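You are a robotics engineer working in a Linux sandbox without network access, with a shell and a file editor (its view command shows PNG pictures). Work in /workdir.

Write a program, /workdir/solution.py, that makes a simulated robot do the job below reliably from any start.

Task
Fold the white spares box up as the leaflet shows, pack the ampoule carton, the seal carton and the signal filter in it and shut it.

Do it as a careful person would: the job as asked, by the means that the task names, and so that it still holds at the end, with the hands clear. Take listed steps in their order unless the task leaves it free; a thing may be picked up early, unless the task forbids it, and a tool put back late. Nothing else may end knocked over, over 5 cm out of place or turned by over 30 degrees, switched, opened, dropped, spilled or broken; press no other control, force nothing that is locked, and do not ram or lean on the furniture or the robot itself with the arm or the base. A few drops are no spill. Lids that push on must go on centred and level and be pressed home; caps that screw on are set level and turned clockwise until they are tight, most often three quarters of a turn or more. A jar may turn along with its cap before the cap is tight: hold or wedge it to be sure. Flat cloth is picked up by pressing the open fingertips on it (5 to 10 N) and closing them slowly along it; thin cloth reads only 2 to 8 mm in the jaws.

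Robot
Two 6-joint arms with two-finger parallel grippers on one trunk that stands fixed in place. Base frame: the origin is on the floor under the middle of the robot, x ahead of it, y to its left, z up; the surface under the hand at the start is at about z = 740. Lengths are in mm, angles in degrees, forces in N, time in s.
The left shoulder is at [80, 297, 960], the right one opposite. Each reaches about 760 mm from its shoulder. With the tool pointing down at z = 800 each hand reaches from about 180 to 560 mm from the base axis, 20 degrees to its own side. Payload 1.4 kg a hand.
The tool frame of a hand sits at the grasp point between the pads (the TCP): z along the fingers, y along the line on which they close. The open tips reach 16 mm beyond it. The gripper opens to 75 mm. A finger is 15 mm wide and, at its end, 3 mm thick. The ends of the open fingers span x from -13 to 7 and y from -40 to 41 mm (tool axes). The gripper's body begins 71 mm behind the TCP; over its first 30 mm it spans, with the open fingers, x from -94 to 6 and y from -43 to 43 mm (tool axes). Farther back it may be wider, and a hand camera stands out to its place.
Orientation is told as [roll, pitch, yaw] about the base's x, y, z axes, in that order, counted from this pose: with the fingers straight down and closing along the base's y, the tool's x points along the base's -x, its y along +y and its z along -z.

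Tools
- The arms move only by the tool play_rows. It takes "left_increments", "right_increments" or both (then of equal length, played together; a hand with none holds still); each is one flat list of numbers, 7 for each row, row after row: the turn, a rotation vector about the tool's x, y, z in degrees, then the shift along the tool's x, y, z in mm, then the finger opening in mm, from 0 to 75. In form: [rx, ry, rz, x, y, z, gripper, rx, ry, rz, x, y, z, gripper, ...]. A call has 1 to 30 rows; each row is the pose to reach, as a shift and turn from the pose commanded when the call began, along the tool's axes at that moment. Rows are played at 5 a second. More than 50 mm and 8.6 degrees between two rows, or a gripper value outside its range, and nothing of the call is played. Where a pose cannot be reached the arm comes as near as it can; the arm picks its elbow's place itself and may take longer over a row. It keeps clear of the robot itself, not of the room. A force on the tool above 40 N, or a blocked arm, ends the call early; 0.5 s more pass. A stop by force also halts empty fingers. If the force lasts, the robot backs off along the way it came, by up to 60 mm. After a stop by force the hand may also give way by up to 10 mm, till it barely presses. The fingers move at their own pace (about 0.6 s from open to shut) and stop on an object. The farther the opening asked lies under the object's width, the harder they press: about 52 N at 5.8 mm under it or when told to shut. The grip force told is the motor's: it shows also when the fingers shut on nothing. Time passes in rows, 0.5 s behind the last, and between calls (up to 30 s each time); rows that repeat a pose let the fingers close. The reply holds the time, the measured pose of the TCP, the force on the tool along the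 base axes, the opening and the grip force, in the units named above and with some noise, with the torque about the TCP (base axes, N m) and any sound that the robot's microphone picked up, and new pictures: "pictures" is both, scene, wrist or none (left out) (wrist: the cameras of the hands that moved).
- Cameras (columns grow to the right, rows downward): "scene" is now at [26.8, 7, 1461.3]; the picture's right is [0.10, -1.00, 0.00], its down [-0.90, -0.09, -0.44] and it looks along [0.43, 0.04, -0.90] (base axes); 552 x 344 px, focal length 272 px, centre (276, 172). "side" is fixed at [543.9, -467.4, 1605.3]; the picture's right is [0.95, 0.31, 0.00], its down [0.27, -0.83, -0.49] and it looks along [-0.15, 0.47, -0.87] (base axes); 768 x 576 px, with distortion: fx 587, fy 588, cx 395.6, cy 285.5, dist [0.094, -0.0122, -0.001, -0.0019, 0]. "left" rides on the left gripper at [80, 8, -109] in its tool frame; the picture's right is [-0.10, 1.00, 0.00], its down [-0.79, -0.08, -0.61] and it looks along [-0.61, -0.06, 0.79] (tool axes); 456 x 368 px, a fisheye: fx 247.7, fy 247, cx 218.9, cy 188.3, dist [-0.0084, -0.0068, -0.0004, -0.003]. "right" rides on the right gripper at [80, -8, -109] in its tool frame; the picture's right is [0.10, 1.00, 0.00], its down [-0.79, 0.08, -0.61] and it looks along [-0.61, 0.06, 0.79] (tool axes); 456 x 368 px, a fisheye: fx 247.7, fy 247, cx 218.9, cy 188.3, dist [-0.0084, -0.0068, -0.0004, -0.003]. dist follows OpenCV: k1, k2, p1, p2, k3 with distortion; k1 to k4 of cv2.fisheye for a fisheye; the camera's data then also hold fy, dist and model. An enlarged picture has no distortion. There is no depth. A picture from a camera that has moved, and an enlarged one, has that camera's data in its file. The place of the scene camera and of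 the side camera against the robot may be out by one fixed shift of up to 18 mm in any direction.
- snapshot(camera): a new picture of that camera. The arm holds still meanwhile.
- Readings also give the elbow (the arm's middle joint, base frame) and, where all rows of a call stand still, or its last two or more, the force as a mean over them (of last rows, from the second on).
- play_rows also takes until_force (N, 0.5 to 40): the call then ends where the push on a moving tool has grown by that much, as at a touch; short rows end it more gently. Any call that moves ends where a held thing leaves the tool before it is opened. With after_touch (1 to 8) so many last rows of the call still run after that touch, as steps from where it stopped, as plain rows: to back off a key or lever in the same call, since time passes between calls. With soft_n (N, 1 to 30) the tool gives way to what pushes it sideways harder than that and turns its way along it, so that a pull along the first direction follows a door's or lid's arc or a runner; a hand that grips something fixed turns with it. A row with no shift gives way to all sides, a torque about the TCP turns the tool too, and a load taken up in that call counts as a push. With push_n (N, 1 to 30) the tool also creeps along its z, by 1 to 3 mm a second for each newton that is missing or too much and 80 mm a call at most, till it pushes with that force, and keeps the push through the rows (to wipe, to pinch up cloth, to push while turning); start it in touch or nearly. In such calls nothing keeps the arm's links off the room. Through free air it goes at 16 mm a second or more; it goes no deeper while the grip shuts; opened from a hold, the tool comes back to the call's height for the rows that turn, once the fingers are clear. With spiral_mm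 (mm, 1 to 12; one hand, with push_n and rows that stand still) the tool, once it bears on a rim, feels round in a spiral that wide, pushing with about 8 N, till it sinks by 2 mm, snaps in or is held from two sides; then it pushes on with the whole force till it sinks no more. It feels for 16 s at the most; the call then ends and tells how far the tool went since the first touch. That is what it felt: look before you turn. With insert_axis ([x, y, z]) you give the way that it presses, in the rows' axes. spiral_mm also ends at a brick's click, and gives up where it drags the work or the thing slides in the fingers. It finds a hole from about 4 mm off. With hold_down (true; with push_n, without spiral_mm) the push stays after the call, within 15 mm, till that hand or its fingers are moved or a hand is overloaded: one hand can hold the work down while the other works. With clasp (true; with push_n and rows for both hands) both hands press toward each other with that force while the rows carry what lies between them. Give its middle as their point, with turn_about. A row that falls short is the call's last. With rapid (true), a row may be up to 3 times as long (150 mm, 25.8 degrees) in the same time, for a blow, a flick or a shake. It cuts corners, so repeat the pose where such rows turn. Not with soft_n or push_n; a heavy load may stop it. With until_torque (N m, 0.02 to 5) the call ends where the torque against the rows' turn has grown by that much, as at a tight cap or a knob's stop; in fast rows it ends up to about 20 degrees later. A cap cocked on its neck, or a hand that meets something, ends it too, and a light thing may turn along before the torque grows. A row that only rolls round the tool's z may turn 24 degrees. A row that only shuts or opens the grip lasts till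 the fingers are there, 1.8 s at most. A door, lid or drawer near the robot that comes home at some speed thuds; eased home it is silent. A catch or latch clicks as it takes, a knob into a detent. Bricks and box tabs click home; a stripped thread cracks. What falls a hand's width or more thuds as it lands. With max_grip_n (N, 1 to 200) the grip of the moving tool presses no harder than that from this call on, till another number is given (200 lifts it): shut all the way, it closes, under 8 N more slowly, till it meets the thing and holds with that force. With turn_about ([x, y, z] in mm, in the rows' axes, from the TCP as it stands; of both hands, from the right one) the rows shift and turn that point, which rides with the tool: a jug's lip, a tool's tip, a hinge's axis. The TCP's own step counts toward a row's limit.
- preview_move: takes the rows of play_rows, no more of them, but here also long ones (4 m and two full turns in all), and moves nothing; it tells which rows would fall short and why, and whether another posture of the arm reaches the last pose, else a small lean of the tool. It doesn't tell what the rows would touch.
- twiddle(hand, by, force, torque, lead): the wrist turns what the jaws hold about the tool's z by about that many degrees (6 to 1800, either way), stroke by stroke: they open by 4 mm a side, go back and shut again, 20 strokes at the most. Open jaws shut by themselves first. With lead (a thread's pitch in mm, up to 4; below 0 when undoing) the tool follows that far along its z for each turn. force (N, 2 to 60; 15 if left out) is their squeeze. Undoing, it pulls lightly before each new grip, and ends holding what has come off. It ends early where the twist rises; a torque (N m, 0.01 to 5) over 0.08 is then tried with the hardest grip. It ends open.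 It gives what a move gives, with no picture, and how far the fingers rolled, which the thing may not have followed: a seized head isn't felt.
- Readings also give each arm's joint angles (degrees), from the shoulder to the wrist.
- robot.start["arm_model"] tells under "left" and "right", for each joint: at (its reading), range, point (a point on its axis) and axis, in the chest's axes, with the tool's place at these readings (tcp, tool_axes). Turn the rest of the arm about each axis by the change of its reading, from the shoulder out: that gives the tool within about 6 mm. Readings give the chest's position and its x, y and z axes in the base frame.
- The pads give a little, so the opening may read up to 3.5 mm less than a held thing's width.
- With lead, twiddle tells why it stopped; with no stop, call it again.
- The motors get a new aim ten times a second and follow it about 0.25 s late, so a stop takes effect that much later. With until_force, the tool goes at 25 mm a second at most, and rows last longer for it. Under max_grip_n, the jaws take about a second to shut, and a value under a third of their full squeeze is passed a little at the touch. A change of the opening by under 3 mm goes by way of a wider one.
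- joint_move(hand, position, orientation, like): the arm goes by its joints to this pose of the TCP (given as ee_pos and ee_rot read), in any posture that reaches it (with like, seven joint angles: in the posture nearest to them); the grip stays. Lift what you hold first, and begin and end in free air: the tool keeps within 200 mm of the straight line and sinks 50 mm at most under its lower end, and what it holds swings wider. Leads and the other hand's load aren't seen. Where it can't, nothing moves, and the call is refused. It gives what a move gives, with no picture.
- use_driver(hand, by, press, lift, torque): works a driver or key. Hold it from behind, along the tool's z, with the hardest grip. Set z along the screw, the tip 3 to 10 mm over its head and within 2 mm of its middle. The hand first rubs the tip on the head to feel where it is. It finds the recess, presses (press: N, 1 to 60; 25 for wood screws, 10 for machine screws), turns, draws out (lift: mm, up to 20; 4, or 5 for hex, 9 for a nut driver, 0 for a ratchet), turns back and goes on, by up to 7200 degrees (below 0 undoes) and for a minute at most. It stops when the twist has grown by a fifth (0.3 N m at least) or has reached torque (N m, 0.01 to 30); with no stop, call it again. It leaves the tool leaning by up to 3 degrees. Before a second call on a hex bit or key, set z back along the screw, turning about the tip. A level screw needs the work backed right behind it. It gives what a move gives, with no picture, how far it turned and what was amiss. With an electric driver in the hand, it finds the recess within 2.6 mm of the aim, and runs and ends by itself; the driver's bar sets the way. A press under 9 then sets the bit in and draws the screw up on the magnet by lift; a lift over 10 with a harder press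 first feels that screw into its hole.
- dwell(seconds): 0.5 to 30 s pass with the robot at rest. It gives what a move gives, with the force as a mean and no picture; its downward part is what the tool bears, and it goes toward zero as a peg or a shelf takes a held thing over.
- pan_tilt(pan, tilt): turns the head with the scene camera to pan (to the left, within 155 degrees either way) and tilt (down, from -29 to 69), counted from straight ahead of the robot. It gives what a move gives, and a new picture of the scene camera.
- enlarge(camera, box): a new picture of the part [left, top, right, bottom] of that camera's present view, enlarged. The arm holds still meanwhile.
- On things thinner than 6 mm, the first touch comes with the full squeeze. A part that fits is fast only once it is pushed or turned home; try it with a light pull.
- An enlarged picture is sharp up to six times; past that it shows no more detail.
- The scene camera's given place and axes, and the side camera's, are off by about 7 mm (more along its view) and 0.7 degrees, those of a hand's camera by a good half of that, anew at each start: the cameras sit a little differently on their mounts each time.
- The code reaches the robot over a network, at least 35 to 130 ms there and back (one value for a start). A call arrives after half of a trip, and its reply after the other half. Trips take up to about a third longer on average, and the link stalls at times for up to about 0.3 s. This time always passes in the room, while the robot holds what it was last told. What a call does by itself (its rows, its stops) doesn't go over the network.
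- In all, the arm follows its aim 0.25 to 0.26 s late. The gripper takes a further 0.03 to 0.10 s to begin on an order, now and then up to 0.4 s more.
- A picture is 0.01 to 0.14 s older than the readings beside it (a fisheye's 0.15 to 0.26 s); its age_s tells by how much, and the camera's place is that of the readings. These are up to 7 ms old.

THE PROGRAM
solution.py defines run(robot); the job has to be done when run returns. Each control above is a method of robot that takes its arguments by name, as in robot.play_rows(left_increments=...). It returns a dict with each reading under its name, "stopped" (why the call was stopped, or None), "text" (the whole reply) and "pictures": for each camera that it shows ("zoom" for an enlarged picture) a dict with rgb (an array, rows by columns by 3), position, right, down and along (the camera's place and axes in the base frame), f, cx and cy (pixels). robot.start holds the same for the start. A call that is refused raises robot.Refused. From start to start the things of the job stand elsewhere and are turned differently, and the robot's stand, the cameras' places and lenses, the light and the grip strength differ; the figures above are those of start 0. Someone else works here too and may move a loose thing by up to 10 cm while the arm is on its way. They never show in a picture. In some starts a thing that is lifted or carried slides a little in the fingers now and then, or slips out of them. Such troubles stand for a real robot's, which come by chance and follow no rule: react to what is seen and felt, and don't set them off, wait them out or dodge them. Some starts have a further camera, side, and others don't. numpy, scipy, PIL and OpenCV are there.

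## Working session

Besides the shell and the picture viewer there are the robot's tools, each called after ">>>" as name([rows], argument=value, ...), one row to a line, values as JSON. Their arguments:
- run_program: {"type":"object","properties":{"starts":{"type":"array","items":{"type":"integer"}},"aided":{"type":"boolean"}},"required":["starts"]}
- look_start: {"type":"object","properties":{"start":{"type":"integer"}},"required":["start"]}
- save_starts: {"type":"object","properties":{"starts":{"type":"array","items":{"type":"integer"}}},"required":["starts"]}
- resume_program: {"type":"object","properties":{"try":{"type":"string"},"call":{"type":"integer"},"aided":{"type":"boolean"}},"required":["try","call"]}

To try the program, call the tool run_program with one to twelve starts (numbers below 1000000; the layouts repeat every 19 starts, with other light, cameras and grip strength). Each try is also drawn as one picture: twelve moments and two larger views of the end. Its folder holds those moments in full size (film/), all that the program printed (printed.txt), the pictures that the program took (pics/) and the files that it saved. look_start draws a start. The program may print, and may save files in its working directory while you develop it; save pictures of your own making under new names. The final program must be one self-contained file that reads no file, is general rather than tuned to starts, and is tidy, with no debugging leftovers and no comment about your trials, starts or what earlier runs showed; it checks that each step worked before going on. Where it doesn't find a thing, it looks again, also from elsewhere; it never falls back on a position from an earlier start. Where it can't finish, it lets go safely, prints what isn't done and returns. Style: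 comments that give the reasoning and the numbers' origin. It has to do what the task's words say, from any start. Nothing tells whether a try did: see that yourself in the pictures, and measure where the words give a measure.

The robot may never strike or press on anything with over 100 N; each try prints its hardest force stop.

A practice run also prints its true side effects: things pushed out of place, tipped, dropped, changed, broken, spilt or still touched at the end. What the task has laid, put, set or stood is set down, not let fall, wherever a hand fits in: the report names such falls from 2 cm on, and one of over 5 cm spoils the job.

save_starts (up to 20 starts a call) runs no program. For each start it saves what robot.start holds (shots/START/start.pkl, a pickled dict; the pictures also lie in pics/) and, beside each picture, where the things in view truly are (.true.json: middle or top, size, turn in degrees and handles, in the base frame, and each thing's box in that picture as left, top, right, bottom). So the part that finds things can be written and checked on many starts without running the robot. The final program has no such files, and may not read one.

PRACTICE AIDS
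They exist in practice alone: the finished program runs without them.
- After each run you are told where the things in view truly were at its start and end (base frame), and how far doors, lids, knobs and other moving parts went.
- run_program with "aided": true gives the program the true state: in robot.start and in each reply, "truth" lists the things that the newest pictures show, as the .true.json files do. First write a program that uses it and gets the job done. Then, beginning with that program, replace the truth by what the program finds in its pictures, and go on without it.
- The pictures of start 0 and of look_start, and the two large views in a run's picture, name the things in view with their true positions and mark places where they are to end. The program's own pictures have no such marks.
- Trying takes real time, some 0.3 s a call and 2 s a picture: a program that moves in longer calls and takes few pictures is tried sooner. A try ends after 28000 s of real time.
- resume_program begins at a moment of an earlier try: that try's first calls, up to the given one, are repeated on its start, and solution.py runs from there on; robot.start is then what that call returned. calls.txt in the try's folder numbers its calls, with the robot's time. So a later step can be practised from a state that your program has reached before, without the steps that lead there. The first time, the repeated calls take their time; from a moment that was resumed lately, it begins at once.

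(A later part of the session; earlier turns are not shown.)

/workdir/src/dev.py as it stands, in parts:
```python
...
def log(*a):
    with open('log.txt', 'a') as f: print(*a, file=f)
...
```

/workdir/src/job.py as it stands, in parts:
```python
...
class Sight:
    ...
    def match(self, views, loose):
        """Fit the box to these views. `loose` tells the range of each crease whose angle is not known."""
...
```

>>> run_program(starts=[16,28,3,19,13,2], aided=true)

```text
start 16: the program ran to its end; ended at 1924 s after 1247 calls; force stops 3, the hardest at 40 N; side effects: none; picture: runs/056_start16/film.png
truly, at the start (base frame, mm): white spares box middle [379.0, -60.0, 741.0], turned -2.0 degrees; ampoule carton middle [331.0, -437.0, 750.0], turned -107.0 degrees; white spares box inside top [379.0, -58.0, 743.0], turned -2.0 degrees; seal carton middle [614.0, -366.0, 750.0], turned -179.0 degrees; signal filter middle [469.0, 313.0, 750.0], turned 12.0 degrees; white spares box inner wall middle [374.0, -219.0, 741.0], turned to -0.0 degrees (shut 90.0, open 0.0); white spares box wall top middle [374.0, -193.0, 741.0], turned to -0.0 degrees (shut 90.0, open 0.0); white spares box lid flap middle [389.0, 243.0, 741.0], turned to 0.0 degrees (shut 90.0, open 0.0); white spares box left front ear middle [250.0, -163.0, 741.0], turned to -0.0 degrees (shut 90.0, open 0.0); white spares box front wall middle [375.0, -165.0, 741.0], turned to -0.0 degrees (shut 90.0, open 0.0); white spares box left side middle [253.0, -55.0, 741.0], turned to 0.0 degrees (shut 90.0, open 0.0); white spares box right front ear middle [501.0, -171.0, 741.0], turned to -0.0 degrees (shut 90.0, open 0.0); white spares box lid middle [386.0, 147.0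, 741.0], turned to 0.0 degrees (shut 90.0, open 0.0); white spares box left lid wing middle [271.0, 154.0, 741.0], turned to 0.0 degrees (shut 90.0, open 0.0); white spares box right side middle [505.0, -64.0, 741.0], turned to 0.0 degrees (shut 90.0, open 0.0); white spares box right lid wing middle [502.0, 146.0, 741.0], turned to 0.0 degrees (shut 90.0, open 0.0)
truly, at the end (base frame, mm): white spares box middle [386.0, -70.0, 741.0], turned -3.0 degrees; ampoule carton middle [346.0, -91.0, 753.0], turned -3.0 degrees; white spares box inside top [387.0, -68.0, 743.0], turned -3.0 degrees; seal carton middle [446.0, -100.0, 753.0], turned 177.0 degrees; signal filter middle [387.0, -29.0, 753.0], turned -2.0 degrees
truly, parts that move: white spares box inner wall turns from 90 (shut) to 0 (open) degrees: -0 at the start, -0 to 109.8 on the way, 97.7 at the end; white spares box wall top turns from 90 (shut) to 0 (open) degrees: -0 at the start, -0.4 to 96.3 on the way, 81.3 at the end; white spares box lid flap turns from 90 (shut) to 0 (open) degrees: 0 at the start, 0 to 118.6 on the way, 49 at the end; white spares box left front ear turns from 90 (shut) to 0 (open) degrees: -0 at the start, -14.3 to 159.3 on the way, 89.6 at the end; white spares box front wall turns from 90 (shut) to 0 (open) degrees: -0 at the start, -2.4 to 92.2 on the way, 89.5 at the end; white spares box left side turns from 90 (shut) to 0 (open) degrees: 0 at the start, 0 to 141.6 on the way, 88.9 at the end; white spares box right front ear turns from 90 (shut) to 0 (open) degrees: -0 at the start, -14.6 to 147.4 on the way, 89.6 at the end; white spares box lid turns from 90 (shut) to 0 (open) degrees: 0 at the start, -0.2 to 89.6 on the way, 54.2 at the end
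FAILED shut Trouble('it did not come out right')

start 28: the program ran to its end; ended at 1233 s after 789 calls; force stops 4, the hardest at 40 N; side effects: none; picture: runs/056_start28/film.png
truly, at the start (base frame, mm): white spares box middle [421.0, -63.0, 741.0], turned -18.0 degrees; ampoule carton middle [474.0, -328.0, 750.0], turned -164.0 degrees; white spares box inside top [422.0, -61.0, 743.0], turned -18.0 degrees; seal carton middle [460.0, -421.0, 750.0], turned 178.0 degrees; signal filter middle [467.0, 362.0, 750.0], turned 145.0 degrees; white spares box left back ear middle [334.0, 75.0, 741.0], turned to 0.0 degrees (shut 90.0, open 0.0); white spares box left side middle [301.0, -25.0, 741.0], turned to 0.0 degrees (shut 90.0, open 0.0); white spares box left lid wing middle [375.0, 171.0, 741.0], turned to 0.0 degrees (shut 90.0, open 0.0); white spares box left front ear middle [269.0, -127.0, 741.0], turned to -0.0 degrees (shut 90.0, open 0.0); white spares box back wall middle [453.0, 38.0, 741.0], turned to -0.0 degrees (shut 90.0, open 0.0); white spares box lid middle [484.0, 133.0, 741.0], turned to 0.0 degrees (shut 90.0, open 0.0); white spares box front wall middle [389.0, -164.0, 741.0], turned to -0.0 degrees (shut 90.0, open 0.0); white spares box wall top middle [381.0, -190.0, 741.0], turned to -0.0 degrees (shut 90.0, open 0.0); white spares box inner wall middle [373.0, -216.0, 741.0], turned to -0.0 degrees (shut 90.0, open 0.0); white spares box lid flap middle [513.0, 225.0, 741.0], turned to 0.0 degrees (shut 90.0, open 0.0); white spares box right back ear middle [573.0, -1.0, 741.0], turned to 0.0 degrees (shut 90.0, open 0.0)
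truly, at the end (base frame, mm): white spares box middle [343.0, -31.0, 742.0], turned 5.0 degrees; ampoule carton middle [337.0, -377.0, 750.0], turned -178.0 degrees; white spares box inside top [343.0, -29.0, 744.0], turned 5.0 degrees; seal carton middle [460.0, -421.0, 750.0], turned 178.0 degrees; signal filter middle [467.0, 362.0, 750.0], turned 145.0 degrees
truly, parts that move: white spares box left back ear turns from 90 (shut) to 0 (open) degrees: 0 at the start, -25.4 to 161.5 on the way, 94 at the end; white spares box left side turns from 90 (shut) to 0 (open) degrees: 0 at the start, 0 to 147.4 on the way, 85.9 at the end; white spares box left lid wing turns from 90 (shut) to 0 (open) degrees: 0 at the start, 0 to 0.2 on the way, 0.1 at the end; white spares box left front ear turns from 90 (shut) to 0 (open) degrees: -0 at the start, -25.1 to 160 on the way, 90.4 at the end; white spares box back wall turns from 90 (shut) to 0 (open) degrees: -0 at the start, -4 to 2.2 on the way, 0.2 at the end; white spares box lid turns from 90 (shut) to 0 (open) degrees: 0 at the start, -0.2 to 3.1 on the way, 0.2 at the end; white spares box front wall turns from 90 (shut) to 0 (open) degrees: -0 at the start, -9.3 to 1 on the way, -1.6 at the end; white spares box wall top turns from 90 (shut) to 0 (open) degrees: -0 at the start, -0.2 to 3.2 on the way, 0.6 at the end
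FAILED turn_ears_in Trouble('it did not come out right')

start 3: the program ran to its end; ended at 724 s after 500 calls; force stops 1, the hardest at 40 N; side effects: none; picture: runs/056_start3/film.png
truly, at the start (base frame, mm): white spares box middle [276.0, 56.0, 741.0], turned 0.0 degrees; ampoule carton middle [282.0, -290.0, 750.0], turned 163.0 degrees; white spares box inside top [276.0, 58.0, 743.0], turned 0.0 degrees; seal carton middle [265.0, -193.0, 750.0], turned -138.0 degrees; signal filter middle [325.0, 508.0, 750.0], turned 18.0 degrees; white spares box inner wall middle [275.0, -104.0, 741.0], turned to -0.0 degrees (shut 90.0, open 0.0); white spares box wall top middle [275.0, -77.0, 741.0], turned to -0.0 degrees (shut 90.0, open 0.0); white spares box front wall middle [275.0, -50.0, 741.0], turned to -0.0 degrees (shut 90.0, open 0.0); white spares box right front ear middle [401.0, -52.0, 741.0], turned to -0.0 degrees (shut 90.0, open 0.0); white spares box right side middle [402.0, 56.0, 741.0], turned to 0.0 degrees (shut 90.0, open 0.0); white spares box left front ear middle [150.0, -51.0, 741.0], turned to -0.0 degrees (shut 90.0, open 0.0); white spares box back wall middle [276.0, 162.0, 741.0], turned to -0.0 degrees (shut 90.0, open 0.0); white spares box lid middle [277.0, 262.0, 741.0], turned to 0.0 degrees (shut 90.0, open 0.0); white spares box right back ear middle [402.0, 161.0, 741.0], turned to 0.0 degrees (shut 90.0, open 0.0); white spares box left side middle [150.0, 57.0, 741.0], turned to 0.0 degrees (shut 90.0, open 0.0); white spares box left back ear middle [151.0, 162.0, 741.0], turned to 0.0 degrees (shut 90.0, open 0.0)
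truly, at the end (base frame, mm): white spares box middle [280.0, 45.0, 741.0], turned 0.0 degrees; ampoule carton middle [454.0, -370.0, 750.0], turned -179.0 degrees; white spares box inside top [280.0, 47.0, 743.0], turned 0.0 degrees; seal carton middle [350.0, -370.0, 750.0], turned 92.0 degrees; signal filter middle [325.0, 508.0, 750.0], turned 18.0 degrees; white spares box lid flap middle [279.0, 347.0, 742.0], turned to 0.0 degrees (shut 90.0, open 0.0)
truly, parts that move: white spares box inner wall turns from 90 (shut) to 0 (open) degrees: -0 at the start, -0 to -0 on the way, -0 at the end; white spares box wall top turns from 90 (shut) to 0 (open) degrees: -0 at the start, -0.1 to -0 on the way, -0.1 at the end; white spares box front wall turns from 90 (shut) to 0 (open) degrees: -0 at the start, -0 to 0.5 on the way, 0.3 at the end; white spares box right front ear turns from 90 (shut) to 0 (open) degrees: -0 at the start, -0 to 0.5 on the way, 0.4 at the end; white spares box right side turns from 90 (shut) to 0 (open) degrees: 0 at the start, 0 to 0.7 on the way, 0.1 at the end; white spares box left front ear turns from 90 (shut) to 0 (open) degrees: -0 at the start, -0 to 0.3 on the way, 0.3 at the end; white spares box back wall turns from 90 (shut) to 0 (open) degrees: -0 at the start, -0 to 0.2 on the way, 0 at the end; white spares box lid turns from 90 (shut) to 0 (open) degrees: 0 at the start, -0.2 to 0 on the way, -0 at the end
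FAILED raise_sides Trouble('it did not come out right')

start 19: the program ran to its end; ended at 1396 s after 908 calls; force stops 2, the hardest at 40 N; side effects: none; picture: runs/056_start19/film.png
truly, at the start (base frame, mm): white spares box middle [404.0, 127.0, 741.0], turned -171.0 degrees; ampoule carton middle [305.0, -240.0, 750.0], turned 169.0 degrees; white spares box inside top [404.0, 125.0, 743.0], turned -171.0 degrees; seal carton middle [448.0, -326.0, 750.0], turned 103.0 degrees; signal filter middle [331.0, 407.0, 750.0], turned -118.0 degrees; white spares box right lid wing middle [320.0, -97.0, 741.0], turned to 0.0 degrees (shut 90.0, open 0.0); white spares box right side middle [279.0, 108.0, 741.0], turned to 0.0 degrees (shut 90.0, open 0.0); white spares box right front ear middle [264.0, 215.0, 741.0], turned to -0.0 degrees (shut 90.0, open 0.0); white spares box right back ear middle [295.0, 4.0, 741.0], turned to 0.0 degrees (shut 90.0, open 0.0); white spares box front wall middle [388.0, 232.0, 741.0], turned to -0.0 degrees (shut 90.0, open 0.0); white spares box wall top middle [384.0, 259.0, 741.0], turned to -0.0 degrees (shut 90.0, open 0.0); white spares box inner wall middle [380.0, 285.0, 741.0], turned to 0.0 degrees (shut 90.0, open 0.0); white spares box lid middle [434.0, -77.0, 741.0], turned to 0.0 degrees (shut 90.0, open 0.0); white spares box back wall middle [419.0, 22.0, 741.0], turned to -0.0 degrees (shut 90.0, open 0.0); white spares box lid flap middle [448.0, -172.0, 741.0], turned to 0.0 degrees (shut 90.0, open 0.0); white spares box left side middle [528.0, 146.0, 741.0], turned to 0.0 degrees (shut 90.0, open 0.0)
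truly, at the end (base frame, mm): white spares box middle [341.0, 63.0, 741.0], turned -179.0 degrees; ampoule carton middle [295.0, 27.0, 753.0], turned -179.0 degrees; white spares box inside top [341.0, 61.0, 743.0], turned -179.0 degrees; seal carton middle [386.0, 30.0, 753.0], turned -178.0 degrees; signal filter middle [334.0, 98.0, 753.0], turned -179.0 degrees
truly, parts that move: white spares box right lid wing turns from 90 (shut) to 0 (open) degrees: 0 at the start, 0 to 167.3 on the way, 88.7 at the end; white spares box right side turns from 90 (shut) to 0 (open) degrees: 0 at the start, 0 to 150.8 on the way, 88.6 at the end; white spares box right front ear turns from 90 (shut) to 0 (open) degrees: -0 at the start, -73.4 to -0 on the way, -67.9 at the end; white spares box right back ear turns from 90 (shut) to 0 (open) degrees: 0 at the start, -37.2 to 160.6 on the way, 89.1 at the end; white spares box front wall turns from 90 (shut) to 0 (open) degrees: -0 at the start, -6.3 to 90.6 on the way, 89.5 at the end; white spares box wall top turns from 90 (shut) to 0 (open) degrees: -0 at the start, -0.3 to 91.5 on the way, 78.3 at the end; white spares box inner wall turns from 90 (shut) to 0 (open) degrees: 0 at the start, 0 to 111.2 on the way, 100.7 at the end; white spares box lid turns from 90 (shut) to 0 (open) degrees: 0 at the start, -0.4 to 88.2 on the way, 50 at the end
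FAILED shut Trouble('the box was not found')

start 13: the program ran to its end; ended at 1182 s after 746 calls; force stops 2, the hardest at 40 N; side effects: none; picture: runs/056_start13/film.png
truly, at the start (base frame, mm): white spares box middle [441.0, 20.0, 741.0], turned 15.0 degrees; ampoule carton middle [335.0, -294.0, 750.0], turned -99.0 degrees; white spares box inside top [441.0, 22.0, 743.0], turned 15.0 degrees; seal carton middle [606.0, -199.0, 750.0], turned -99.0 degrees; signal filter middle [473.0, 407.0, 750.0], turned 112.0 degrees; white spares box left back ear middle [293.0, 89.0, 741.0], turned to 0.0 degrees (shut 90.0, open 0.0); white spares box left lid wing middle [276.0, 192.0, 741.0], turned to 0.0 degrees (shut 90.0, open 0.0); white spares box left front ear middle [348.0, -116.0, 741.0], turned to -0.0 degrees (shut 90.0, open 0.0); white spares box back wall middle [414.0, 122.0, 741.0], turned to -0.0 degrees (shut 90.0, open 0.0); white spares box lid middle [388.0, 219.0, 741.0], turned to 0.0 degrees (shut 90.0, open 0.0); white spares box left side middle [320.0, -12.0, 741.0], turned to 0.0 degrees (shut 90.0, open 0.0); white spares box lid flap middle [363.0, 312.0, 741.0], turned to 0.0 degrees (shut 90.0, open 0.0); white spares box wall top middle [476.0, -108.0, 741.0], turned to -0.0 degrees (shut 90.0, open 0.0); white spares box front wall middle [469.0, -82.0, 741.0], turned to -0.0 degrees (shut 90.0, open 0.0); white spares box inner wall middle [483.0, -134.0, 741.0], turned to -0.0 degrees (shut 90.0, open 0.0); white spares box right lid wing middle [499.0, 252.0, 741.0], turned to 0.0 degrees (shut 90.0, open 0.0)
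truly, at the end (base frame, mm): white spares box middle [354.0, -85.0, 742.0], turned 0.0 degrees; ampoule carton middle [351.0, -366.0, 750.0], turned -1.0 degrees; white spares box inside top [354.0, -83.0, 743.0], turned 0.0 degrees; seal carton middle [450.0, -367.0, 750.0], turned 3.0 degrees; signal filter middle [473.0, 407.0, 750.0], turned 112.0 degrees
truly, parts that move: white spares box left back ear turns from 90 (shut) to 0 (open) degrees: 0 at the start, -30.6 to 161.2 on the way, 92.5 at the end; white spares box left lid wing turns from 90 (shut) to 0 (open) degrees: 0 at the start, 0 to 0.7 on the way, 0.6 at the end; white spares box left front ear turns from 90 (shut) to 0 (open) degrees: -0 at the start, -30.3 to 160 on the way, 89.6 at the end; white spares box back wall turns from 90 (shut) to 0 (open) degrees: -0 at the start, -1.8 to 5.6 on the way, -0 at the end; white spares box lid turns from 90 (shut) to 0 (open) degrees: 0 at the start, -0.5 to 0.9 on the way, 0 at the end; white spares box left side turns from 90 (shut) to 0 (open) degrees: 0 at the start, 0 to 149.4 on the way, 88.4 at the end; white spares box lid flap turns from 90 (shut) to 0 (open) degrees: 0 at the start, 0 to 0.3 on the way, 0.3 at the end; white spares box wall top turns from 90 (shut) to 0 (open) degrees: -0 at the start, -0.3 to 64 on the way, 34.9 at the end
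FAILED roll_front Trouble('the tabs did not click home')

start 2: the program ran to its end; ended at 1666 s after 1200 calls; force stops 2, the hardest at 40 N; side effects: none; picture: runs/056_start2/film.png
truly, at the start (base frame, mm): white spares box middle [283.0, 9.0, 741.0], turned -16.0 degrees; ampoule carton middle [266.0, -285.0, 750.0], turned -22.0 degrees; white spares box inside top [284.0, 11.0, 743.0], turned -16.0 degrees; seal carton middle [488.0, -267.0, 750.0], turned 60.0 degrees; signal filter middle [237.0, 529.0, 750.0], turned -36.0 degrees; white spares box front wall middle [254.0, -92.0, 741.0], turned to -0.0 degrees (shut 90.0, open 0.0); white spares box lid middle [340.0, 208.0, 741.0], turned to 0.0 degrees (shut 90.0, open 0.0); white spares box wall top middle [247.0, -119.0, 741.0], turned to -0.0 degrees (shut 90.0, open 0.0); white spares box back wall middle [312.0, 111.0, 741.0], turned to -0.0 degrees (shut 90.0, open 0.0); white spares box right front ear middle [374.0, -128.0, 741.0], turned to -0.0 degrees (shut 90.0, open 0.0); white spares box inner wall middle [239.0, -144.0, 741.0], turned to -0.0 degrees (shut 90.0, open 0.0); white spares box right lid wing middle [451.0, 179.0, 741.0], turned to 0.0 degrees (shut 90.0, open 0.0); white spares box right back ear middle [433.0, 76.0, 741.0], turned to 0.0 degrees (shut 90.0, open 0.0); white spares box right side middle [404.0, -25.0, 741.0], turned to 0.0 degrees (shut 90.0, open 0.0); white spares box lid flap middle [366.0, 300.0, 741.0], turned to 0.0 degrees (shut 90.0, open 0.0); white spares box left lid wing middle [229.0, 242.0, 741.0], turned to 0.0 degrees (shut 90.0, open 0.0)
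truly, at the end (base frame, mm): white spares box middle [340.0, -116.0, 741.0], turned 18.0 degrees; ampoule carton middle [303.0, -149.0, 753.0], turned 15.0 degrees; seal carton middle [396.0, -121.0, 753.0], turned 19.0 degrees; signal filter middle [327.0, -71.0, 753.0], turned 18.0 degrees
truly, parts that move: white spares box front wall turns from 90 (shut) to 0 (open) degrees: -0 at the start, -4.9 to 91.3 on the way, 89.5 at the end; white spares box lid turns from 90 (shut) to 0 (open) degrees: 0 at the start, -0.4 to 89.6 on the way, 51.3 at the end; white spares box wall top turns from 90 (shut) to 0 (open) degrees: -0 at the start, -0.3 to 91.7 on the way, 79.4 at the end; white spares box back wall turns from 90 (shut) to 0 (open) degrees: -0 at the start, -1.4 to 91.1 on the way, 52.3 at the end; white spares box right front ear turns from 90 (shut) to 0 (open) degrees: -0 at the start, -28.6 to 144.1 on the way, 89.6 at the end; white spares box inner wall turns from 90 (shut) to 0 (open) degrees: -0 at the start, -0.1 to 110.2 on the way, 99.6 at the end; white spares box right lid wing turns from 90 (shut) to 0 (open) degrees: 0 at the start, 0 to 169.1 on the way, 93.3 at the end; white spares box right back ear turns from 90 (shut) to 0 (open) degrees: 0 at the start, -28.9 to 149.1 on the way, 88.8 at the end
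FAILED shut Trouble('the box is not where it was thought to be')
```

```bash
cd /workdir; grep -H -E "MARK|TROUBLE|^trouble|END|Error" runs/056*/log.txt | sed -E 's/runs.056_start//; s/.log.txt//' | awk -F: '{k=$1; $1=""; split($0,w," "); s=(w[1]=="MARK")? w[2]"@"int(w[4]) : (w[1]=="trouble"? "t" : "[" substr($0,2,60) "]"); a[k]=a[k]" "s} END{for(k in a) print k":"a[k]}'
```

```text
2: prepare@0 [TROUBLE the right hand was stopped on its way  | 283 9 741 y] [TROUBLE the right hand was stopped on its way  | 283 9 741 y] [TROUBLE the right hand was stopped on its way  | 283 9 741 y] [TROUBLE the right hand was stopped on its way  | 283 9 741 y] [TROUBLE the right hand was stopped on its way  | 283 9 741 y] [TROUBLE the right hand was stopped on its way  | 283 9 741 y] raise_sides@237 t t t t t t t t t t turn_ears_in@777 roll_front@926 crease_lid@989 raise_back@1290 pack@1356 [TROUBLE the seal carton is not where it was s-=89 s+=89 fe-=] [TROUBLE the seal carton is not where it was put s-=89 s+=89 ] [TROUBLE the signal filter was missed fe-=90 fw=90 top=79 iw=] [TROUBLE the signal filter was missed fe-=90 fw=90 top=79 iw=] shut@1491 [TROUBLE the box is not where it was thought to be fe-=90 fe+] [TROUBLE the box is not where it was thought to be fe-=90 fe+] [TROUBLE the box is not where it was thought to be s-=89 s+=8] [END t1651 s-=89 fe-=90 fe+=90 fw=90 top=79 iw=100 w-=90 | 34]
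3: prepare@0 [TROUBLE the seal carton is not where it was  | 276 56 741 y0] [TROUBLE the seal carton is not where it was put  | 276 56 74] raise_sides@172 [END t711  | 280 45 741 y0 t0]
13: prepare@0 [TROUBLE the seal carton is not where it was put  | 441 20 74] raise_sides@187 t t turn_ears_in@545 roll_front@775 [TROUBLE the tabs did not click home s-=88 s+=88 fe-=90 fe+=9] [TROUBLE the tabs did not click home s-=88 s+=88 fe-=90 fe+=9] [TROUBLE the tabs did not click home s-=89 s+=88 fe-=90 fe+=9] [TROUBLE the tabs did not click home s-=89 s+=88 fe-=90 fe+=9] [END t1169 fe-=90 fe+=83 fw=52 top=35 iw=75 | 354 -85 742 y0 ]
16: prepare@0 raise_sides@139 t t turn_ears_in@731 [TROUBLE the right hand was stopped on its way s-=83 be+=-4 |] roll_front@976 crease_lid@1036 t raise_back@1511 pack@1556 [TROUBLE the seal carton is not where it was s-=89 s+=89 fe-=] [TROUBLE the seal carton is not where it was put s-=89 s+=89 ] shut@1660 [END t1912 fe-=90 fw=90 top=81 iw=98 | 386 -70 741 y-3 t0]
19: prepare@0 raise_sides@161 t t t t turn_ears_in@505 [TROUBLE the left hand was stopped on its way s+=89 fe+=-16 b] roll_front@660 crease_lid@737 [TROUBLE the box is not where it was thought to be s-=89 fe-=] [TROUBLE the box is not where it was thought to be s+=70 fe+=] raise_back@1106 pack@1173 [TROUBLE the seal carton is not where it was put s-=90 s+=89 ] shut@1273 [TROUBLE the box is not where it was thought to be fe-=90 be-] [END t1371 fe-=90 fe+=-68 fw=90 top=78 iw=101 | 341 63 741 y-]
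28: prepare@0 raise_sides@138 t t [TROUBLE the box is not where it was thought to be s+=32 | 32] turn_ears_in@872 [END t1221 fe-=90 fw=-2 | 343 -31 742 y5 t0]
```

```bash
cd /workdir; cat > sm <<'EOF'
#!/usr/bin/env python3
import sys,glob,re
for d in sorted(glob.glob('/workdir/runs/%03d_start*'%int(sys.argv[1])),key=lambda d:int(d.split('start')[1])):
    out=[]
    for l in open(d+'/log.txt'):
        w=l.split()
        if not w: continue
        if w[0]=='MARK': out.append('%s@%d#%s'%(w[1][:9],float(w[3]),w[2]))
        elif w[0]=='trouble': out.append('t')
        elif w[0]=='TROUBLE': out.append('['+' '.join(x for x in l.split('|')[0].split()[1:] if '=' not in x and x not in('the','was','is','its','it'))[:34]+']')
        elif w[0]=='END': out.append(l.strip()[:150])
        elif re.match(r'\w*Error',w[0]): out.append(l.strip()[:100])
    print(d.split('start')[1]+':',*out)
EOF
chmod +x sm; cat > l4 <<'EOF'
#!/bin/bash
# l4 RUN START from-mark [to-mark] : terse log
cd /workdir; f=runs/$(printf %03d $1)_start$2/log.txt
sed -n "/MARK $3/,/MARK ${4:-NONE}/p" $f | sed -E "s/ [0-9]+\/[0-9]+//g; s/np.float64//g; s/; the commanded.*//; s/ \(the readings.*//; s/play_rows //; s/(fw=(89|9.) top=[78]. iw=(9.|10.)) //g; s/(${X:-NONE})=[-0-9]+\?? //g; s/ 74[12] y/ y/; s/ t0$//; s/\. +/ /g; s/([0-9])\.[0-9]+/\1/g; s/  +/ /g" | cut -c1-${W:-170}
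EOF
chmod +x l4; ./l4 56 28 raise_sides turn_ears | grep -v -E "land|shut |twist|resync" | head -90
```

```text
MARK raise_sides 103 138
crease side- right -35 -1 room 30
 look3 [432 -60 -0] y-17 TRUE | 421 -63 y-18
side- roll 61 t158 [16 3 28] N 21 Fe -6 g 61 0 lag 71 s-=0 | 421 -63
 look4 [432 -59 -0] y-17 s-=-1 TRUE | 421 -63 y-18
side- roll 62 t172 [16 3 28] N 20 Fe -5 g 62 0 lag 71 s-=0 | 420 -62
 look5 [431 -59 -0] y-17 s-=-1 TRUE | 420 -62 y-18
side- roll 61 t186 [16 3 28] N 21 Fe -6 g 63 0 lag 72 s-=0 | 420 -62
 look6 [431 -58 -0] y-17 s-=-1 TRUE | 420 -62 y-18
side- roll 61 t200 [16 3 28] N 20 Fe -5 g 59 0 lag 70 s-=0 | 419 -62
 look7 [430 -59 -0] y-17 s-=-1 TRUE | 419 -62 y-17
side- roll 60 t214 [17 3 28] N 18 Fe -5 g 59 0 lag 71 s-=1 | 418 -61
 look8 [429 -58 -0] y-17 TRUE s-=1 | 418 -62 y-17
side- roll 58 t230 [16 3 28] N 21 Fe -7 g 58 0 lag 71 s-=4 | 418 -61
 look9 [429 -58 -0] y-17 s-=2 TRUE s-=4 | 418 -62 y-17
side- roll 59 t245 [18 3 28] N 22 Fe -5 g 61 0 lag 71 s-=6 | 418 -61
 look10 [429 -58 0 ] y-17 s-=3 TRUE s-=6 | 418 -61 y-17
side- roll 60 t260 [20 2 28] N 19 Fe -5 g 59 0 lag 71 s-=4 | 417 -61
 look11 [429 -57 -0] y-17 s-=2 TRUE s-=4 | 417 -61 y-17
side- roll 58 t275 [19 2 28 ] N 19 Fe -2 g 57 0 lag 70 s-=4 | 417 -61
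 look12 [428 -57 -0 ] y-17 s-=3 TRUE s-=4 | 417 -61 y-17
side- roll 59 t289 [17 3 28] N 21 Fe -7 g 58 0 lag 70 s-=4 | 416 -61
 look13 [427 -57 -0] y-17 s-=3 TRUE s-=4 | 416 -61 y-17
side- roll 57 t303 [19 3 28] N 22 Fe -3 g 55 0 lag 71 s-=8 | 416 -60
 look14 [427 -57 0 ] y-17 s-=6 TRUE s-=8 | 416 -61 y-17
side- roll 60 t318 [22 3 28] N 20 Fe -6 g 59 0 lag 70 s-=18 | 416 -60
 look15 [428 -57 0] y-17 s-=16 TRUE s-=18 | 416 -61 y-17
 look16 [436 -65 -0] y-19 s-=39 TRUE s-=41 | 424 -68 y-20
side- fold 165 gap 9 t358 [23 6 34] N 16 Fe -3 g 10 6 lag 75 s-=137 | 425 -68
 look17 [437 -66 0] y-19 s-=71 TRUE s-=73 fe-=-1 be-=-1 | 425 -68 y-20
arrange ['side-', 'right', -35, -1] fine False fits -6 target [405 -70.] -7 score 11
move_box left ['side-', 20, 1] room 30
 look18 [436 -69 -0] y-19 s-=72 TRUE s-=73 fe-=-1 be-=-1 | 425 -68 y-20
 look19 [408 -73 -0] y-8 s-=72 TRUE s-=73 fe-=-1 be-=-1 | 397 -73 y-8
crease side- right 0 -1 room 23
 look20 [409 -70 -0] y-7 s-=72 TRUE s-=73 fe-=-1 be-=-1 | 397 -73 y-8
 > stopped in row 10 (right hand): the force on the tool passed its limit at 40 N
trouble
 look21 [437 -71 -0] y-5 s-=72 TRUE s-=73 fe-=-1 be-=-1 | 426 -75 y-6
crease side- right -55 -1 room 30
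 look22 [439 -72 -0] y-5 s-=72 TRUE s-=73 fe-=-1 be-=-1 | 426 -75 y-6
side- fold 175 gap 15 t424 [46 13 13] N 23 Fe -2 g 16 3 lag 58 s-=145 | 433 -74
 look23 [455 -71 -0] y-2 s-=80 TRUE s-=82 fe-=-4 be-=-4 | 443 -74 y-2
side- fold 175 gap 13 t436 [45 15 12] N 23 Fe -2 g 14 6 lag 60 s-=147 | 448 -74
 > stopped in row 3 (right hand): the force on the tool passed its limit at 40 N
 look24 [469 -71 -0] y-1 s-=90 TRUE s-=92 fe-=-7 be-=-7 | 457 -73 y-1
arrange ['side+', 'right', 55, -1] fine False fits 23 target [375 -70.] 0 score 14
move_box right ['side-', -20, -1] room 30
 look25 [470 -70 -0] y-1 s-=85 TRUE s-=86 fe-=-7 be-=-7 | 459 -73 y-1
 look26 [378 -68 -0] y-0 s-=87 TRUE s-=86 fe-=-7 be-=-7 | 369 -70 y0
crease side+ right 55 1 room 30
 look27 [381 -69 -0] y-0 s-=85 TRUE be-=-7 | 369 -70 y0
side+ roll 54 t473 [17 1 28] N 22 Fe -5 g 54 0 lag 139 s+=0 | 370 -70
 look28 [381 -68 -0] y-0 s-=84 s+=-1 TRUE s-=86 | 369 -70 y0
side+ roll 57 t488 [16 2 29] N 22 Fe -6 g 60 0 lag 138 s+=5 | 372 -70
 look29 [382 -68 -0] y-0 s-=84 s+=4 TRUE s-=85 s+=5 | 371 -70 y0
side+ roll 59 t503 [20 2 28] N 21 Fe -6 g 58 0 lag 137 s+=12 | 374 -71
 look30 [384 -69 -0] y-0 s-=85 s+=10 TRUE s-=85 s+=12 | 373 -71 y0
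side+ roll 57 t520 [23 1 28] N 22 Fe -5 g 56 0 lag 136 s+=13 | 373 -71
 look31 [382 -69 0] y-0 s-=85 s+=12 TRUE s-=85 s+=13 | 372 -71 y0
side+ roll 59 t535 [23 1 29] N 22 Fe -5 g 60 1 lag 136 s+=43 | 370 -70
 look32 [379 -69 0] y-1 s-=85 s+=16 TRUE s-=85 s+=17 | 369 -70 y-1
 look33 [361 -72 -0] y0 s-=89 s+=54 TRUE s+=17 be-=-7 | 345 -74 y0
side+ fold 165 gap 12 t578 [32 10 37 ] N 20 Fe -4 g 33 25 lag 123 s+=58 | 317 -69
 look34 [342 -65 -0] y2 s-=89 s+=62 TRUE s+=23 | 314 -70 y0
arrange ['side+', 'right', 0, 1] fine False fits -25 target [375 -70.] 0 score 14
move_box left ['side-', -20, 1] room 14
 look35 [326 -72 0 ] y-0 s-=88 s+=62 TRUE s-=84 s+=23 fe-=-7 be-=-7 | 314 -70 y0
 look36 [366 -73 0] y-0 s-=88 s+=61 TRUE s-=86 s+=23 fe-=-7 be-=-7 | 356 -73 y-1
crease side+ right 35 1 room 30
 look37 [368 -69 -0] y-0 s-=85 s+=61 TRUE s-=86 s+=23 | 356 -73 y-1
side+ fold 165 gap 14 t624 [44 2 32] N 18 Fe -3 g 13 0 lag 100 s+=16 | 356 -72
 look38 [368 -70 -0] y-0 s-=84 s+=53? TRUE s-=85 s+=16 | 356 -72 y-1
side+ fold 165 gap 12 t636 [43 2 32] N 18 Fe -4 g 11 0 lag 101 s+=14 | 357 -71
 look39 [368 -70 -0] y-0 s-=84 s+=52? TRUE s-=85 s+=14 | 356 -72 y-1
side+ fold 165 gap 12 t648 [43 2 32] N 17 Fe -3 g 11 0 lag 101 s+=14 | 357 -71
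 look40 [368 -70 -0] y-0 s-=84 s+=53? TRUE s-=85 s+=14 | 356 -71 y0
side+ fold 165 gap 12 t660 [44 2 32] N 18 Fe -3 g 11 0 lag 101 s+=13 | 357 -70
 look41 [369 -69 -0] y-0 s-=84 s+=49? TRUE s-=85 s+=13 | 357 -70 y0
side+ fold 165 gap 11 t673 [40 2 32] N 17 Fe -3 g 10 0 lag 103 s+=13 | 358 -70
 look42 [369 -68 -0] y-0 s-=84 s+=46? TRUE s-=85 s+=13 | 358 -70 y0
side+ fold 165 gap 11 t685 [39 2 33] N 17 Fe -5 g 10 0 lag 104 s+=12 | 359 -69
 look43 [371 -67 -0] y0 s-=84 s+=35? TRUE s-=85 s+=12 | 358 -69 y0
 > stopped in row 8 (right hand): the force on the tool passed its limit at 40 N
trouble
 look44 [362 -69 -0] y0 s-=84 s+=17 TRUE s-=85 s+=17 | 350 -71 y1
crease side+ right 35 1 room 30
 look45 [362 -69 -0] y0 s-=84 s+=16 TRUE s-=85 s+=17 | 350 -71 y1
 look46 [354 -81 -0] y6 s-=85 s+=80 TRUE s+=32 | 327 -87 y9
TROUBLE the box is not where it was thought to be s+=32 | 327 -87 y9
```

```bash
cd /workdir; export X='s-|s\+|be-|be\+|fe-|fe\+'; ./l4 56 13 roll_front | grep -v resync | head -38; for s in 16 19 2; do echo == $s; ./l4 56 $s roll_front crease_lid | grep -E "^(roll|last|lift |full|sunk| >)"; done
```

```text
MARK roll_front 490 775
arrange () fine True fits 23 target [365 -70.] 0 score 15
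move_box right ['side+', -20, -1] room 30
 look47 [342 -57 -0] y5 TRUE | 343 -50 y5
 look48 [362 -69 -0] y0 TRUE | 362 -63 y1
 look49 [362 -71 -0] y0 TRUE | 362 -63 y1
lifted l t812 [-105 -18 52] F [-0 0 -1] g 1 52 | 357 -64 761 y0 t9
 look50 [355 -56 -0] y1 fw=6 TRUE fw=4 top=2 iw=2 | 356 -48 y1
roll r t826 [-17 -77 92] F [-0 -1 -0] g 54 0 fw=75 top=31 iw=7 | 356 -48 y1
roll r t827 [-17 -46 73 ] F [-0 -4 5] g 43 2 fw=91 top=48 iw=12 | 356 -48 y1
roll r t828 [-17 -46 52] F [-0 -5 10] g 39 0 fw=91 top=49 iw=50 | 356 -48 y1
rolled r t830 [-17 -46 27] F [0 0 3] g 34 0 fw=87 top=60 iw=79 | 356 -48 y1
last r t838 [-19 -53 13] F [-1 -2 2 ] g 28 4 fw=90 top=60 iw=102 | 356 -45 y1
lift r t841 [-16 -71 14] F [-0 0 4 ] g 8 28 fw=90 top=60 iw=119 | 356 -41 748 y1 t5
full r t842 [-17 -73 14] F [-0 0 3] g 8 27 fw=90 top=60 iw=119 bw=-1 | 356 -43 744 y1 t1
sunk 20 r t848 [-10 -41 17] F [-1 -4 14] g 10 53 fw=91 top=63 iw=117 bw=1 | 364 -13 743 y1 t1
lift r t854 [-20 -80 6] F [ 1 0 -0] g 8 28 fw=91 top=58 iw=121 bw=-1 | 352 -51 746 y1 t3
full r t855 [-22 -81 9] F [-1 -0 -0] g 8 28 fw=91 top=59 iw=121 bw=-1 | 353 -52 745 y2
sunk 20 r t861 [-14 -51 18] F [-3 -5 16] g 9 52 fw=91 top=60 iw=119 bw=5 | 360 -24 749 y2 t5
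lift r t867 [-21 -80 6] F [ 0 0 -1] g 8 22 fw=91 top=59 iw=121 bw=-2 | 352 -52 746 y1 t3
full r t868 [-21 -81 9] F [-1 -0 0] g 8 53 fw=90 top=59 iw=121 | 354 -52 745 y1
sunk 20 r t873 [-14 -51 18] F [-4 -5 16 ] g 9 53 fw=91 top=62 iw=117 bw=5 | 361 -23 749 y2 t5
TROUBLE the tabs did not click home fw=89 top=47 iw=112 | 357 -59 796 y1 t10
 look51 [354 -69 -0] y1 fw=68 top=30 iw=45 TRUE fw=52 top=34 iw=72 | 354 -61 y1
 look52 [354 -67 0 ] y1 fw=68 top=29 iw=44 TRUE fw=52 top=34 iw=72 | 354 -61 y1
lifted l t904 [-105 -17 53] F [-1 2 -2] g 1 52 fw=52 top=34 iw=72 | 352 -62 760 y1 t8
 look53 [353 -70 0 ] y0 fw=68 top=29 iw=44 TRUE fw=52 top=34 iw=72 | 353 -64 y1
roll r t919 [-19 -74 96] F [ 1 -4 0] g 55 0 fw=62 top=34 iw=72 | 353 -64 y1
roll r t920 [-19 -47 80] F [ -1 -10 15 ] g 43 0 fw=91 top=34 iw=70 | 353 -64 y1
roll r t921 [-19 -43 66 ] F [-0 -6 21] g 39 0 fw=91 top=34 iw=70 | 353 -64 y1
rolled r t923 [-20 -46 54] F [-1 -3 23] g 34 0 fw=91 top=34 iw=70 | 353 -64 y1
rolled r t924 [-20 -54 52] F [-0 -3 29] g 34 0 fw=80 top=36 iw=72 | 353 -64 y1
last r t933 [-21 -59 42] F [-1 -1 19 ] g 30 2 fw=82 top=39 iw=88 | 353 -64 y1 t1
lift r t936 [-19 -78 49] F [ 0 -2 26] g 7 26 fw=90 top=32 iw=129 | 353 -64 y1
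full r t937 [-20 -78 49] F [-0 -3 24] g 6 26 fw=90 top=33 iw=129 | 353 -64 y1
sunk 20 r t942 [-20 -80 48] F [-0 -0 29] g 7 29 fw=90 top=56 iw=121 | 353 -64 y1
lift r t948 [-20 -80 6] F [ 1 1 -0] g 8 21 fw=91 top=59 iw=121 bw=-1 | 352 -65 746 y1 t3
full r t950 [-21 -81 8] F [-0 -1 -0] g 8 52 fw=90 top=59 iw=121 | 354 -66 745 y1 t1
== 16
roll r t1002 [-16 -76 91] F [ 2 -3 -0] g 54 0 fw=75 top=31 iw=6 | 334 -54 y5
roll r t1004 [-18 -45 71] F [ 1 -5 5] g 43 4 fw=92 top=48 iw=11 | 334 -54 y5
roll r t1005 [-17 -45 56] F [ 1 -6 13] g 39 0 fw=92 top=58 iw=30 | 334 -54 y5
rolled r t1006 [-19 -46 54] F [-0 -5 20] g 35 0 fw=92 top=60 iw=32 | 334 -54 y5
rolled r t1007 [-18 -46 54] F [ 0 -4 24] g 34 0 fw=92 top=60 iw=34 | 334 -54 y5
 > stopped in row 3 (right hand): the held thing left the tool
last r t1017 [-21 -54 10] F [-1 -1 1] g 30 1 fw=88 top=89 iw=69 bw=2 | 336 -52 745 y5 t2
lift r t1020 [-21 -81 6 ] F [ 1 1 -1] g 8 37 fw=90 top=70 iw=110 bw=-1 | 334 -59 745 y5 t2
full r t1021 [-21 -82 9] F [-1 0 0] g 8 37 | 337 -59 745 y5 t1
sunk 20 r t1025 [-14 -53 15] F [-4 -5 14] g 9 45 | 340 -29 747 y5 t4
 > heard: click, click
lift r t1031 [-17 -78 10] F [ 3 1 -0] g 8 37 bw=-1 | 338 -55 746 y5 t3
full r t1032 [-20 -82 9] F [-1 -1 1] g 8 37 | 338 -59 y5
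sunk 5 r t1033 [-20 -82 10] F [-4 -3 10] g 8 39 | 339 -58 y5
== 19
roll l t686 [ 21 -76 89] F [-0 -2 0] g 54 0 fw=65 top=44 iw=10 | 344 50 y177
roll l t688 [ 20 -52 77] F [ -0 -12 16] g 42 0 fw=79 top=52 iw=11 | 345 50 y177
roll l t689 [ 20 -47 47] F [-0 -3 8] g 39 0 fw=79 top=92 iw=16 | 345 50 y176
rolled l t691 [ 20 -49 41] F [ 0 -2 12] g 35 0 fw=80 top=78 iw=41 | 345 50 y176
rolled l t692 [ 19 -49 35] F [ 0 -1 15] g 35 0 fw=82 top=70 iw=59 | 345 50 y176
last l t701 [ 21 -49 14] F [ 0 -1 2] g 30 7 fw=89 top=69 iw=84 bw=5 | 347 50 749 y176 t5
lift l t704 [ 24 -79 7] F [-1 2 0] g 8 20 fw=90 top=69 iw=111 bw=-1 | 343 55 748 y177 t2
full l t705 [ 19 -79 9 ] F [-1 0 -1] g 8 51 fw=90 top=69 iw=111 | 349 55 747 y177
sunk 20 l t710 [ 13 -55 16] F [ 1 -5 14] g 9 51 bw=5 | 355 30 749 y177 t5
lift l t715 [ 24 -79 9] F [-1 0 -0] g 8 27 bw=-1 | 344 54 749 y177 t3
full l t716 [ 21 -80 9] F [ 0 -0 -2] g 8 27 | 348 55 745 y177 t1
sunk 20 l t722 [ 12 -49 14] F [ 3 -6 13] g 9 52 bw=4 | 357 23 747 y177 t4
lift l t727 [ 25 -79 10] F [-0 0 0] g 8 31 bw=-1 | 342 54 748 y177 t3
full l t728 [ 24 -80 9] F [ 0 -0 0] g 8 31 | 344 55 744 y177 t1
 > heard: click, click
sunk 17 l t733 [ 11 -51 11] F [ 0 -3 12] g 9 52 bw=2 | 355 26 745 y177 t2
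== 2
roll r t952 [-22 -76 91] F [ 1 -3 -0] g 55 0 fw=71 top=39 iw=7 | 321 -51 y2
roll r t954 [-23 -45 68] F [ 0 -4 5] g 44 4 fw=91 top=56 iw=11 | 321 -51 y2
roll r t955 [-22 -45 54] F [ 1 -7 13] g 40 0 fw=91 top=60 iw=35 | 321 -51 y2
rolled r t956 [-25 -47 50] F [-3 -5 18] g 34 0 fw=91 top=51 iw=55 | 321 -51 y2
rolled r t957 [-23 -52 14] F [0 0 2] g 35 1 fw=88 top=91 iw=63 | 321 -51 y2
last r t966 [-21 -53 10] F [-1 -3 2] g 30 10 fw=90 top=92 iw=65 bw=2 | 325 -50 744 y2 t2
lift r t969 [-20 -80 7] F [0 1 0] g 8 35 fw=90 top=70 iw=110 bw=-1 | 323 -54 746 y2 t3
full r t970 [-20 -81 9] F [-0 -1 -0] g 8 34 fw=90 top=70 iw=110 | 325 -55 744 y2
sunk 20 r t974 [-13 -50 14] F [-4 -6 13] g 10 44 | 333 -22 745 y2 t3
lift r t980 [-17 -75 10] F [1 2 4] g 9 25 | 327 -49 747 y3 t4
full r t982 [-21 -80 10] F [-3 -1 0] g 9 25 | 328 -53 y2
 > heard: click, click
sunk 14 r t985 [-14 -56 10] F [-0 -5 10] g 9 51 | 333 -29 y2
```

```bash
cd /workdir; export X='s-|s\+|be-|be\+|fe-|fe\+'; ./l4 56 16 shut | grep -v resync | head -30; echo;  ./l4 56 2 shut | head -16; grep -h resync runs/056*/log.txt | sed 's/.*\[//; s/\]//' | awk '{printf "%.0f ", sqrt($1*$1+$2*$2+$3*$3)}'
```

```text
MARK shut 1096 1660
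 look108 [400 -79 0 ] y-1 bw=36 lid=17 fl=61 w-=90 w+=90 TRUE bw=41 lid=11 | 391 -73 y-1
clamped l t1678 [ 0 61 51] F [2 1 2 ] g 59 0 bw=91 lid=64 w+=89 fl=63 | 389 -70 y-1
 look109 [401 -76 0] y-1 bw=90 lid=65 fl=62 w-=92 w+=90 TRUE bw=91 lid=64 w+=89 fl=63 | 389 -71 y-1
tuck r t1685 [ 2 -87 94] F [-0 0 0] g 41 0 bw=90 lid=63 w+=89 fl=67 | 389 -75 y-1
tuck r t1686 [ 1 -70 87 ] F [-0 -2 2] g 41 0 bw=90 lid=61 w+=89 fl=101 | 389 -78 y-2
tuck r t1688 [ 2 -69 85] F [ 1 -19 3] g 41 1 bw=91 lid=61 w+=89 fl=103 | 389 -78 y-2
tuck r t1688 [ 3 -68 81] F [ -2 -15 9] g 41 0 bw=91 lid=64 w+=89 fl=105 | 390 -76 y-2
tuck r t1690 [ 3 -67 72] F [ -1 -13 8] g 41 0 bw=91 lid=67 w+=89 fl=108 | 390 -75 y-2
tuck r t1691 [ 5 -69 64] F [ 3 -3 -0] g 41 0 bw=89 lid=71 w+=89 fl=105 | 390 -75 y-2
pressed r t1695 [ 0 -76 60] F [-0 -5 9] g 0 42 bw=87 lid=88 w+=89 fl=41 | 390 -75 y-2
 look110 [399 -66 -0] y-1 bw=52 lid=49 fl=88 w-=91 w+=92 TRUE lid=50 w-=91 w+=89 fl=54 | 389 -61 y-1
 look111 [399 -64 -1] y-1 bw=51 lid=50 fl=93 w-=90 w+=92 TRUE bw=52 w+=89 | 389 -61 y-1
clamped l t1739 [ 0 62 52] F [2 1 1 ] g 59 0 bw=90 lid=66 w+=89 fl=54 | 388 -55 y-1
 look112 [397 -64 0] y-2 bw=90 lid=68 fl=93 w-=92 w+=92 TRUE bw=89 lid=67 w+=89 fl=54 | 387 -59 y-2
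tuck r t1746 [ -2 -83 94] F [-3 2 2 ] g 42 0 bw=88 lid=69 w+=89 fl=57 | 387 -60 y-2
tuck r t1748 [ -1 -71 88] F [ 1 -4 1] g 42 0 bw=85 lid=71 w+=89 fl=90 | 386 -67 y-2
tuck r t1748 [ -0 -67 87] F [ 0 -18 3] g 42 1 bw=91 lid=64 w+=89 fl=102 | 387 -63 y-2
tuck r t1750 [ -0 -66 82] F [ -0 -14 8 ] g 42 0 bw=91 lid=67 w+=89 fl=105 | 388 -62 y-2
tuck r t1750 [ -0 -65 71] F [ -1 -14 8] g 42 0 bw=91 lid=71 w+=89 fl=110 | 388 -61 y-2
tuck r t1752 [ 0 -66 68] F [ 0 -1 -0] g 42 0 bw=89 lid=73 w+=89 fl=105 | 388 -61 y-2
pressed r t1756 [ -2 -60 61] F [-2 -2 5] g 0 44 bw=90 lid=86 w+=89 fl=34 | 387 -64 y-2
 look113 [398 -68 -0] y-2 bw=53 lid=49 fl=88 w-=91 w+=94 TRUE lid=51 w-=91 w+=89 fl=52 | 387 -64 y-2
 look114 [398 -68 -1] y-2 bw=52 lid=51 fl=93 w-=90 w+=93 TRUE bw=52 w+=89 | 387 -64 y-2
clamped l t1799 [-1 61 51] F [ 1 -0 0] g 59 0 bw=90 lid=67 w+=89 fl=52 | 386 -59 y-2
 look115 [394 -67 0] y-2 bw=90 lid=59 fl=92 w-=90 w+=93 TRUE bw=89 lid=68 w+=89 fl=52 | 386 -61 y-2
tuck r t1807 [ -0 -83 93] F [-0 0 0] g 41 0 bw=89 lid=70 w+=89 fl=54 | 386 -64 y-2
tuck r t1809 [ -0 -70 86] F [-0 -2 2] g 41 0 bw=85 lid=72 w+=89 fl=90 | 385 -68 y-2
tuck r t1810 [ 0 -67 85] F [ -0 -16 2] g 42 2 bw=91 lid=66 w+=89 fl=103 | 386 -65 y-2
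tuck r t1811 [ 1 -65 81] F [ -0 -13 7] g 42 0 bw=91 lid=69 w+=89 fl=106 | 387 -63 y-2

MARK shut 1098 1491
 look102 [357 -56 0] y-1 bw=45 lid=20 fl=53 w-=89 w+=98 TRUE bw=44 lid=20 | 346 -56 y-1
clamped l t1509 [-0 62 50] F [-1 3 0] g 59 1 bw=91 lid=64 w+=94 fl=54 | 344 -49 y-1
 look103 [356 -48 0] y-0 bw=90 lid=65 fl=53 w-=90 w+=97 TRUE bw=91 lid=64 w+=94 fl=54 | 344 -49 y-1
tuck r t1516 [ 1 -88 93] F [-0 -0 1] g 42 0 bw=90 lid=66 w+=94 fl=64 | 344 -51 y-1
tuck r t1518 [ 0 -72 85] F [-1 -2 -1] g 42 0 bw=90 lid=64 w+=94 fl=98 | 344 -51 y-1
tuck r t1518 [ 1 -70 85] F [ 0 -19 2] g 42 1 bw=91 lid=64 w+=94 fl=103 | 344 -51 y-1
tuck r t1520 [ 1 -68 83] F [ -3 -15 10] g 41 0 bw=91 lid=66 w+=94 fl=104 | 345 -50 y-1
tuck r t1521 [ 2 -68 74] F [ -1 -16 10] g 41 0 bw=91 lid=69 w+=94 fl=107 | 345 -49 y-1
tuck r t1522 [ 2 -69 72] F [ 0 -1 1] g 42 0 bw=89 lid=71 w+=94 fl=103 | 345 -49 y-1
pressed r t1526 [ -1 -72 61] F [-0 -5 8] g 0 40 bw=87 lid=90 w+=94 fl=28 | 345 -49 y-1
 look104 [358 -37 0] y-0 bw=54 lid=47 fl=89 w-=88 w+=95 TRUE lid=51 w-=90 w+=94 fl=49 | 344 -38 y-1
 look105 [356 -35 -0] y-0 bw=54 lid=48 fl=93 w-=87 w+=94 TRUE bw=52 w+=94 | 344 -38 y-1
clamped l t1568 [-0 63 50] F [0 0 0] g 59 0 bw=90 lid=68 w+=94 fl=49 | 342 -28 y-1
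 look106 [354 -50 0 ] y-0 bw=90 lid=59 fl=93 w-=88 w+=94 TRUE bw=90 lid=68 w+=94 fl=49 | 342 -28 y-1
TROUBLE the box is not where it was thought to be bw=90 lid=68 w+=94 fl=49 | 342 -28 y-1
0 1 9 16 14 12 0 2 12 20 15 12 14 11 5 1 5 30 1 1 6 13 2 16 19 4 0 0 1 0 1 0 2 0 1 0 1 0 2 8 39 35 33 34 39 33 35 37 35 12 0 0 15 8 10 16 1 0 11 
```

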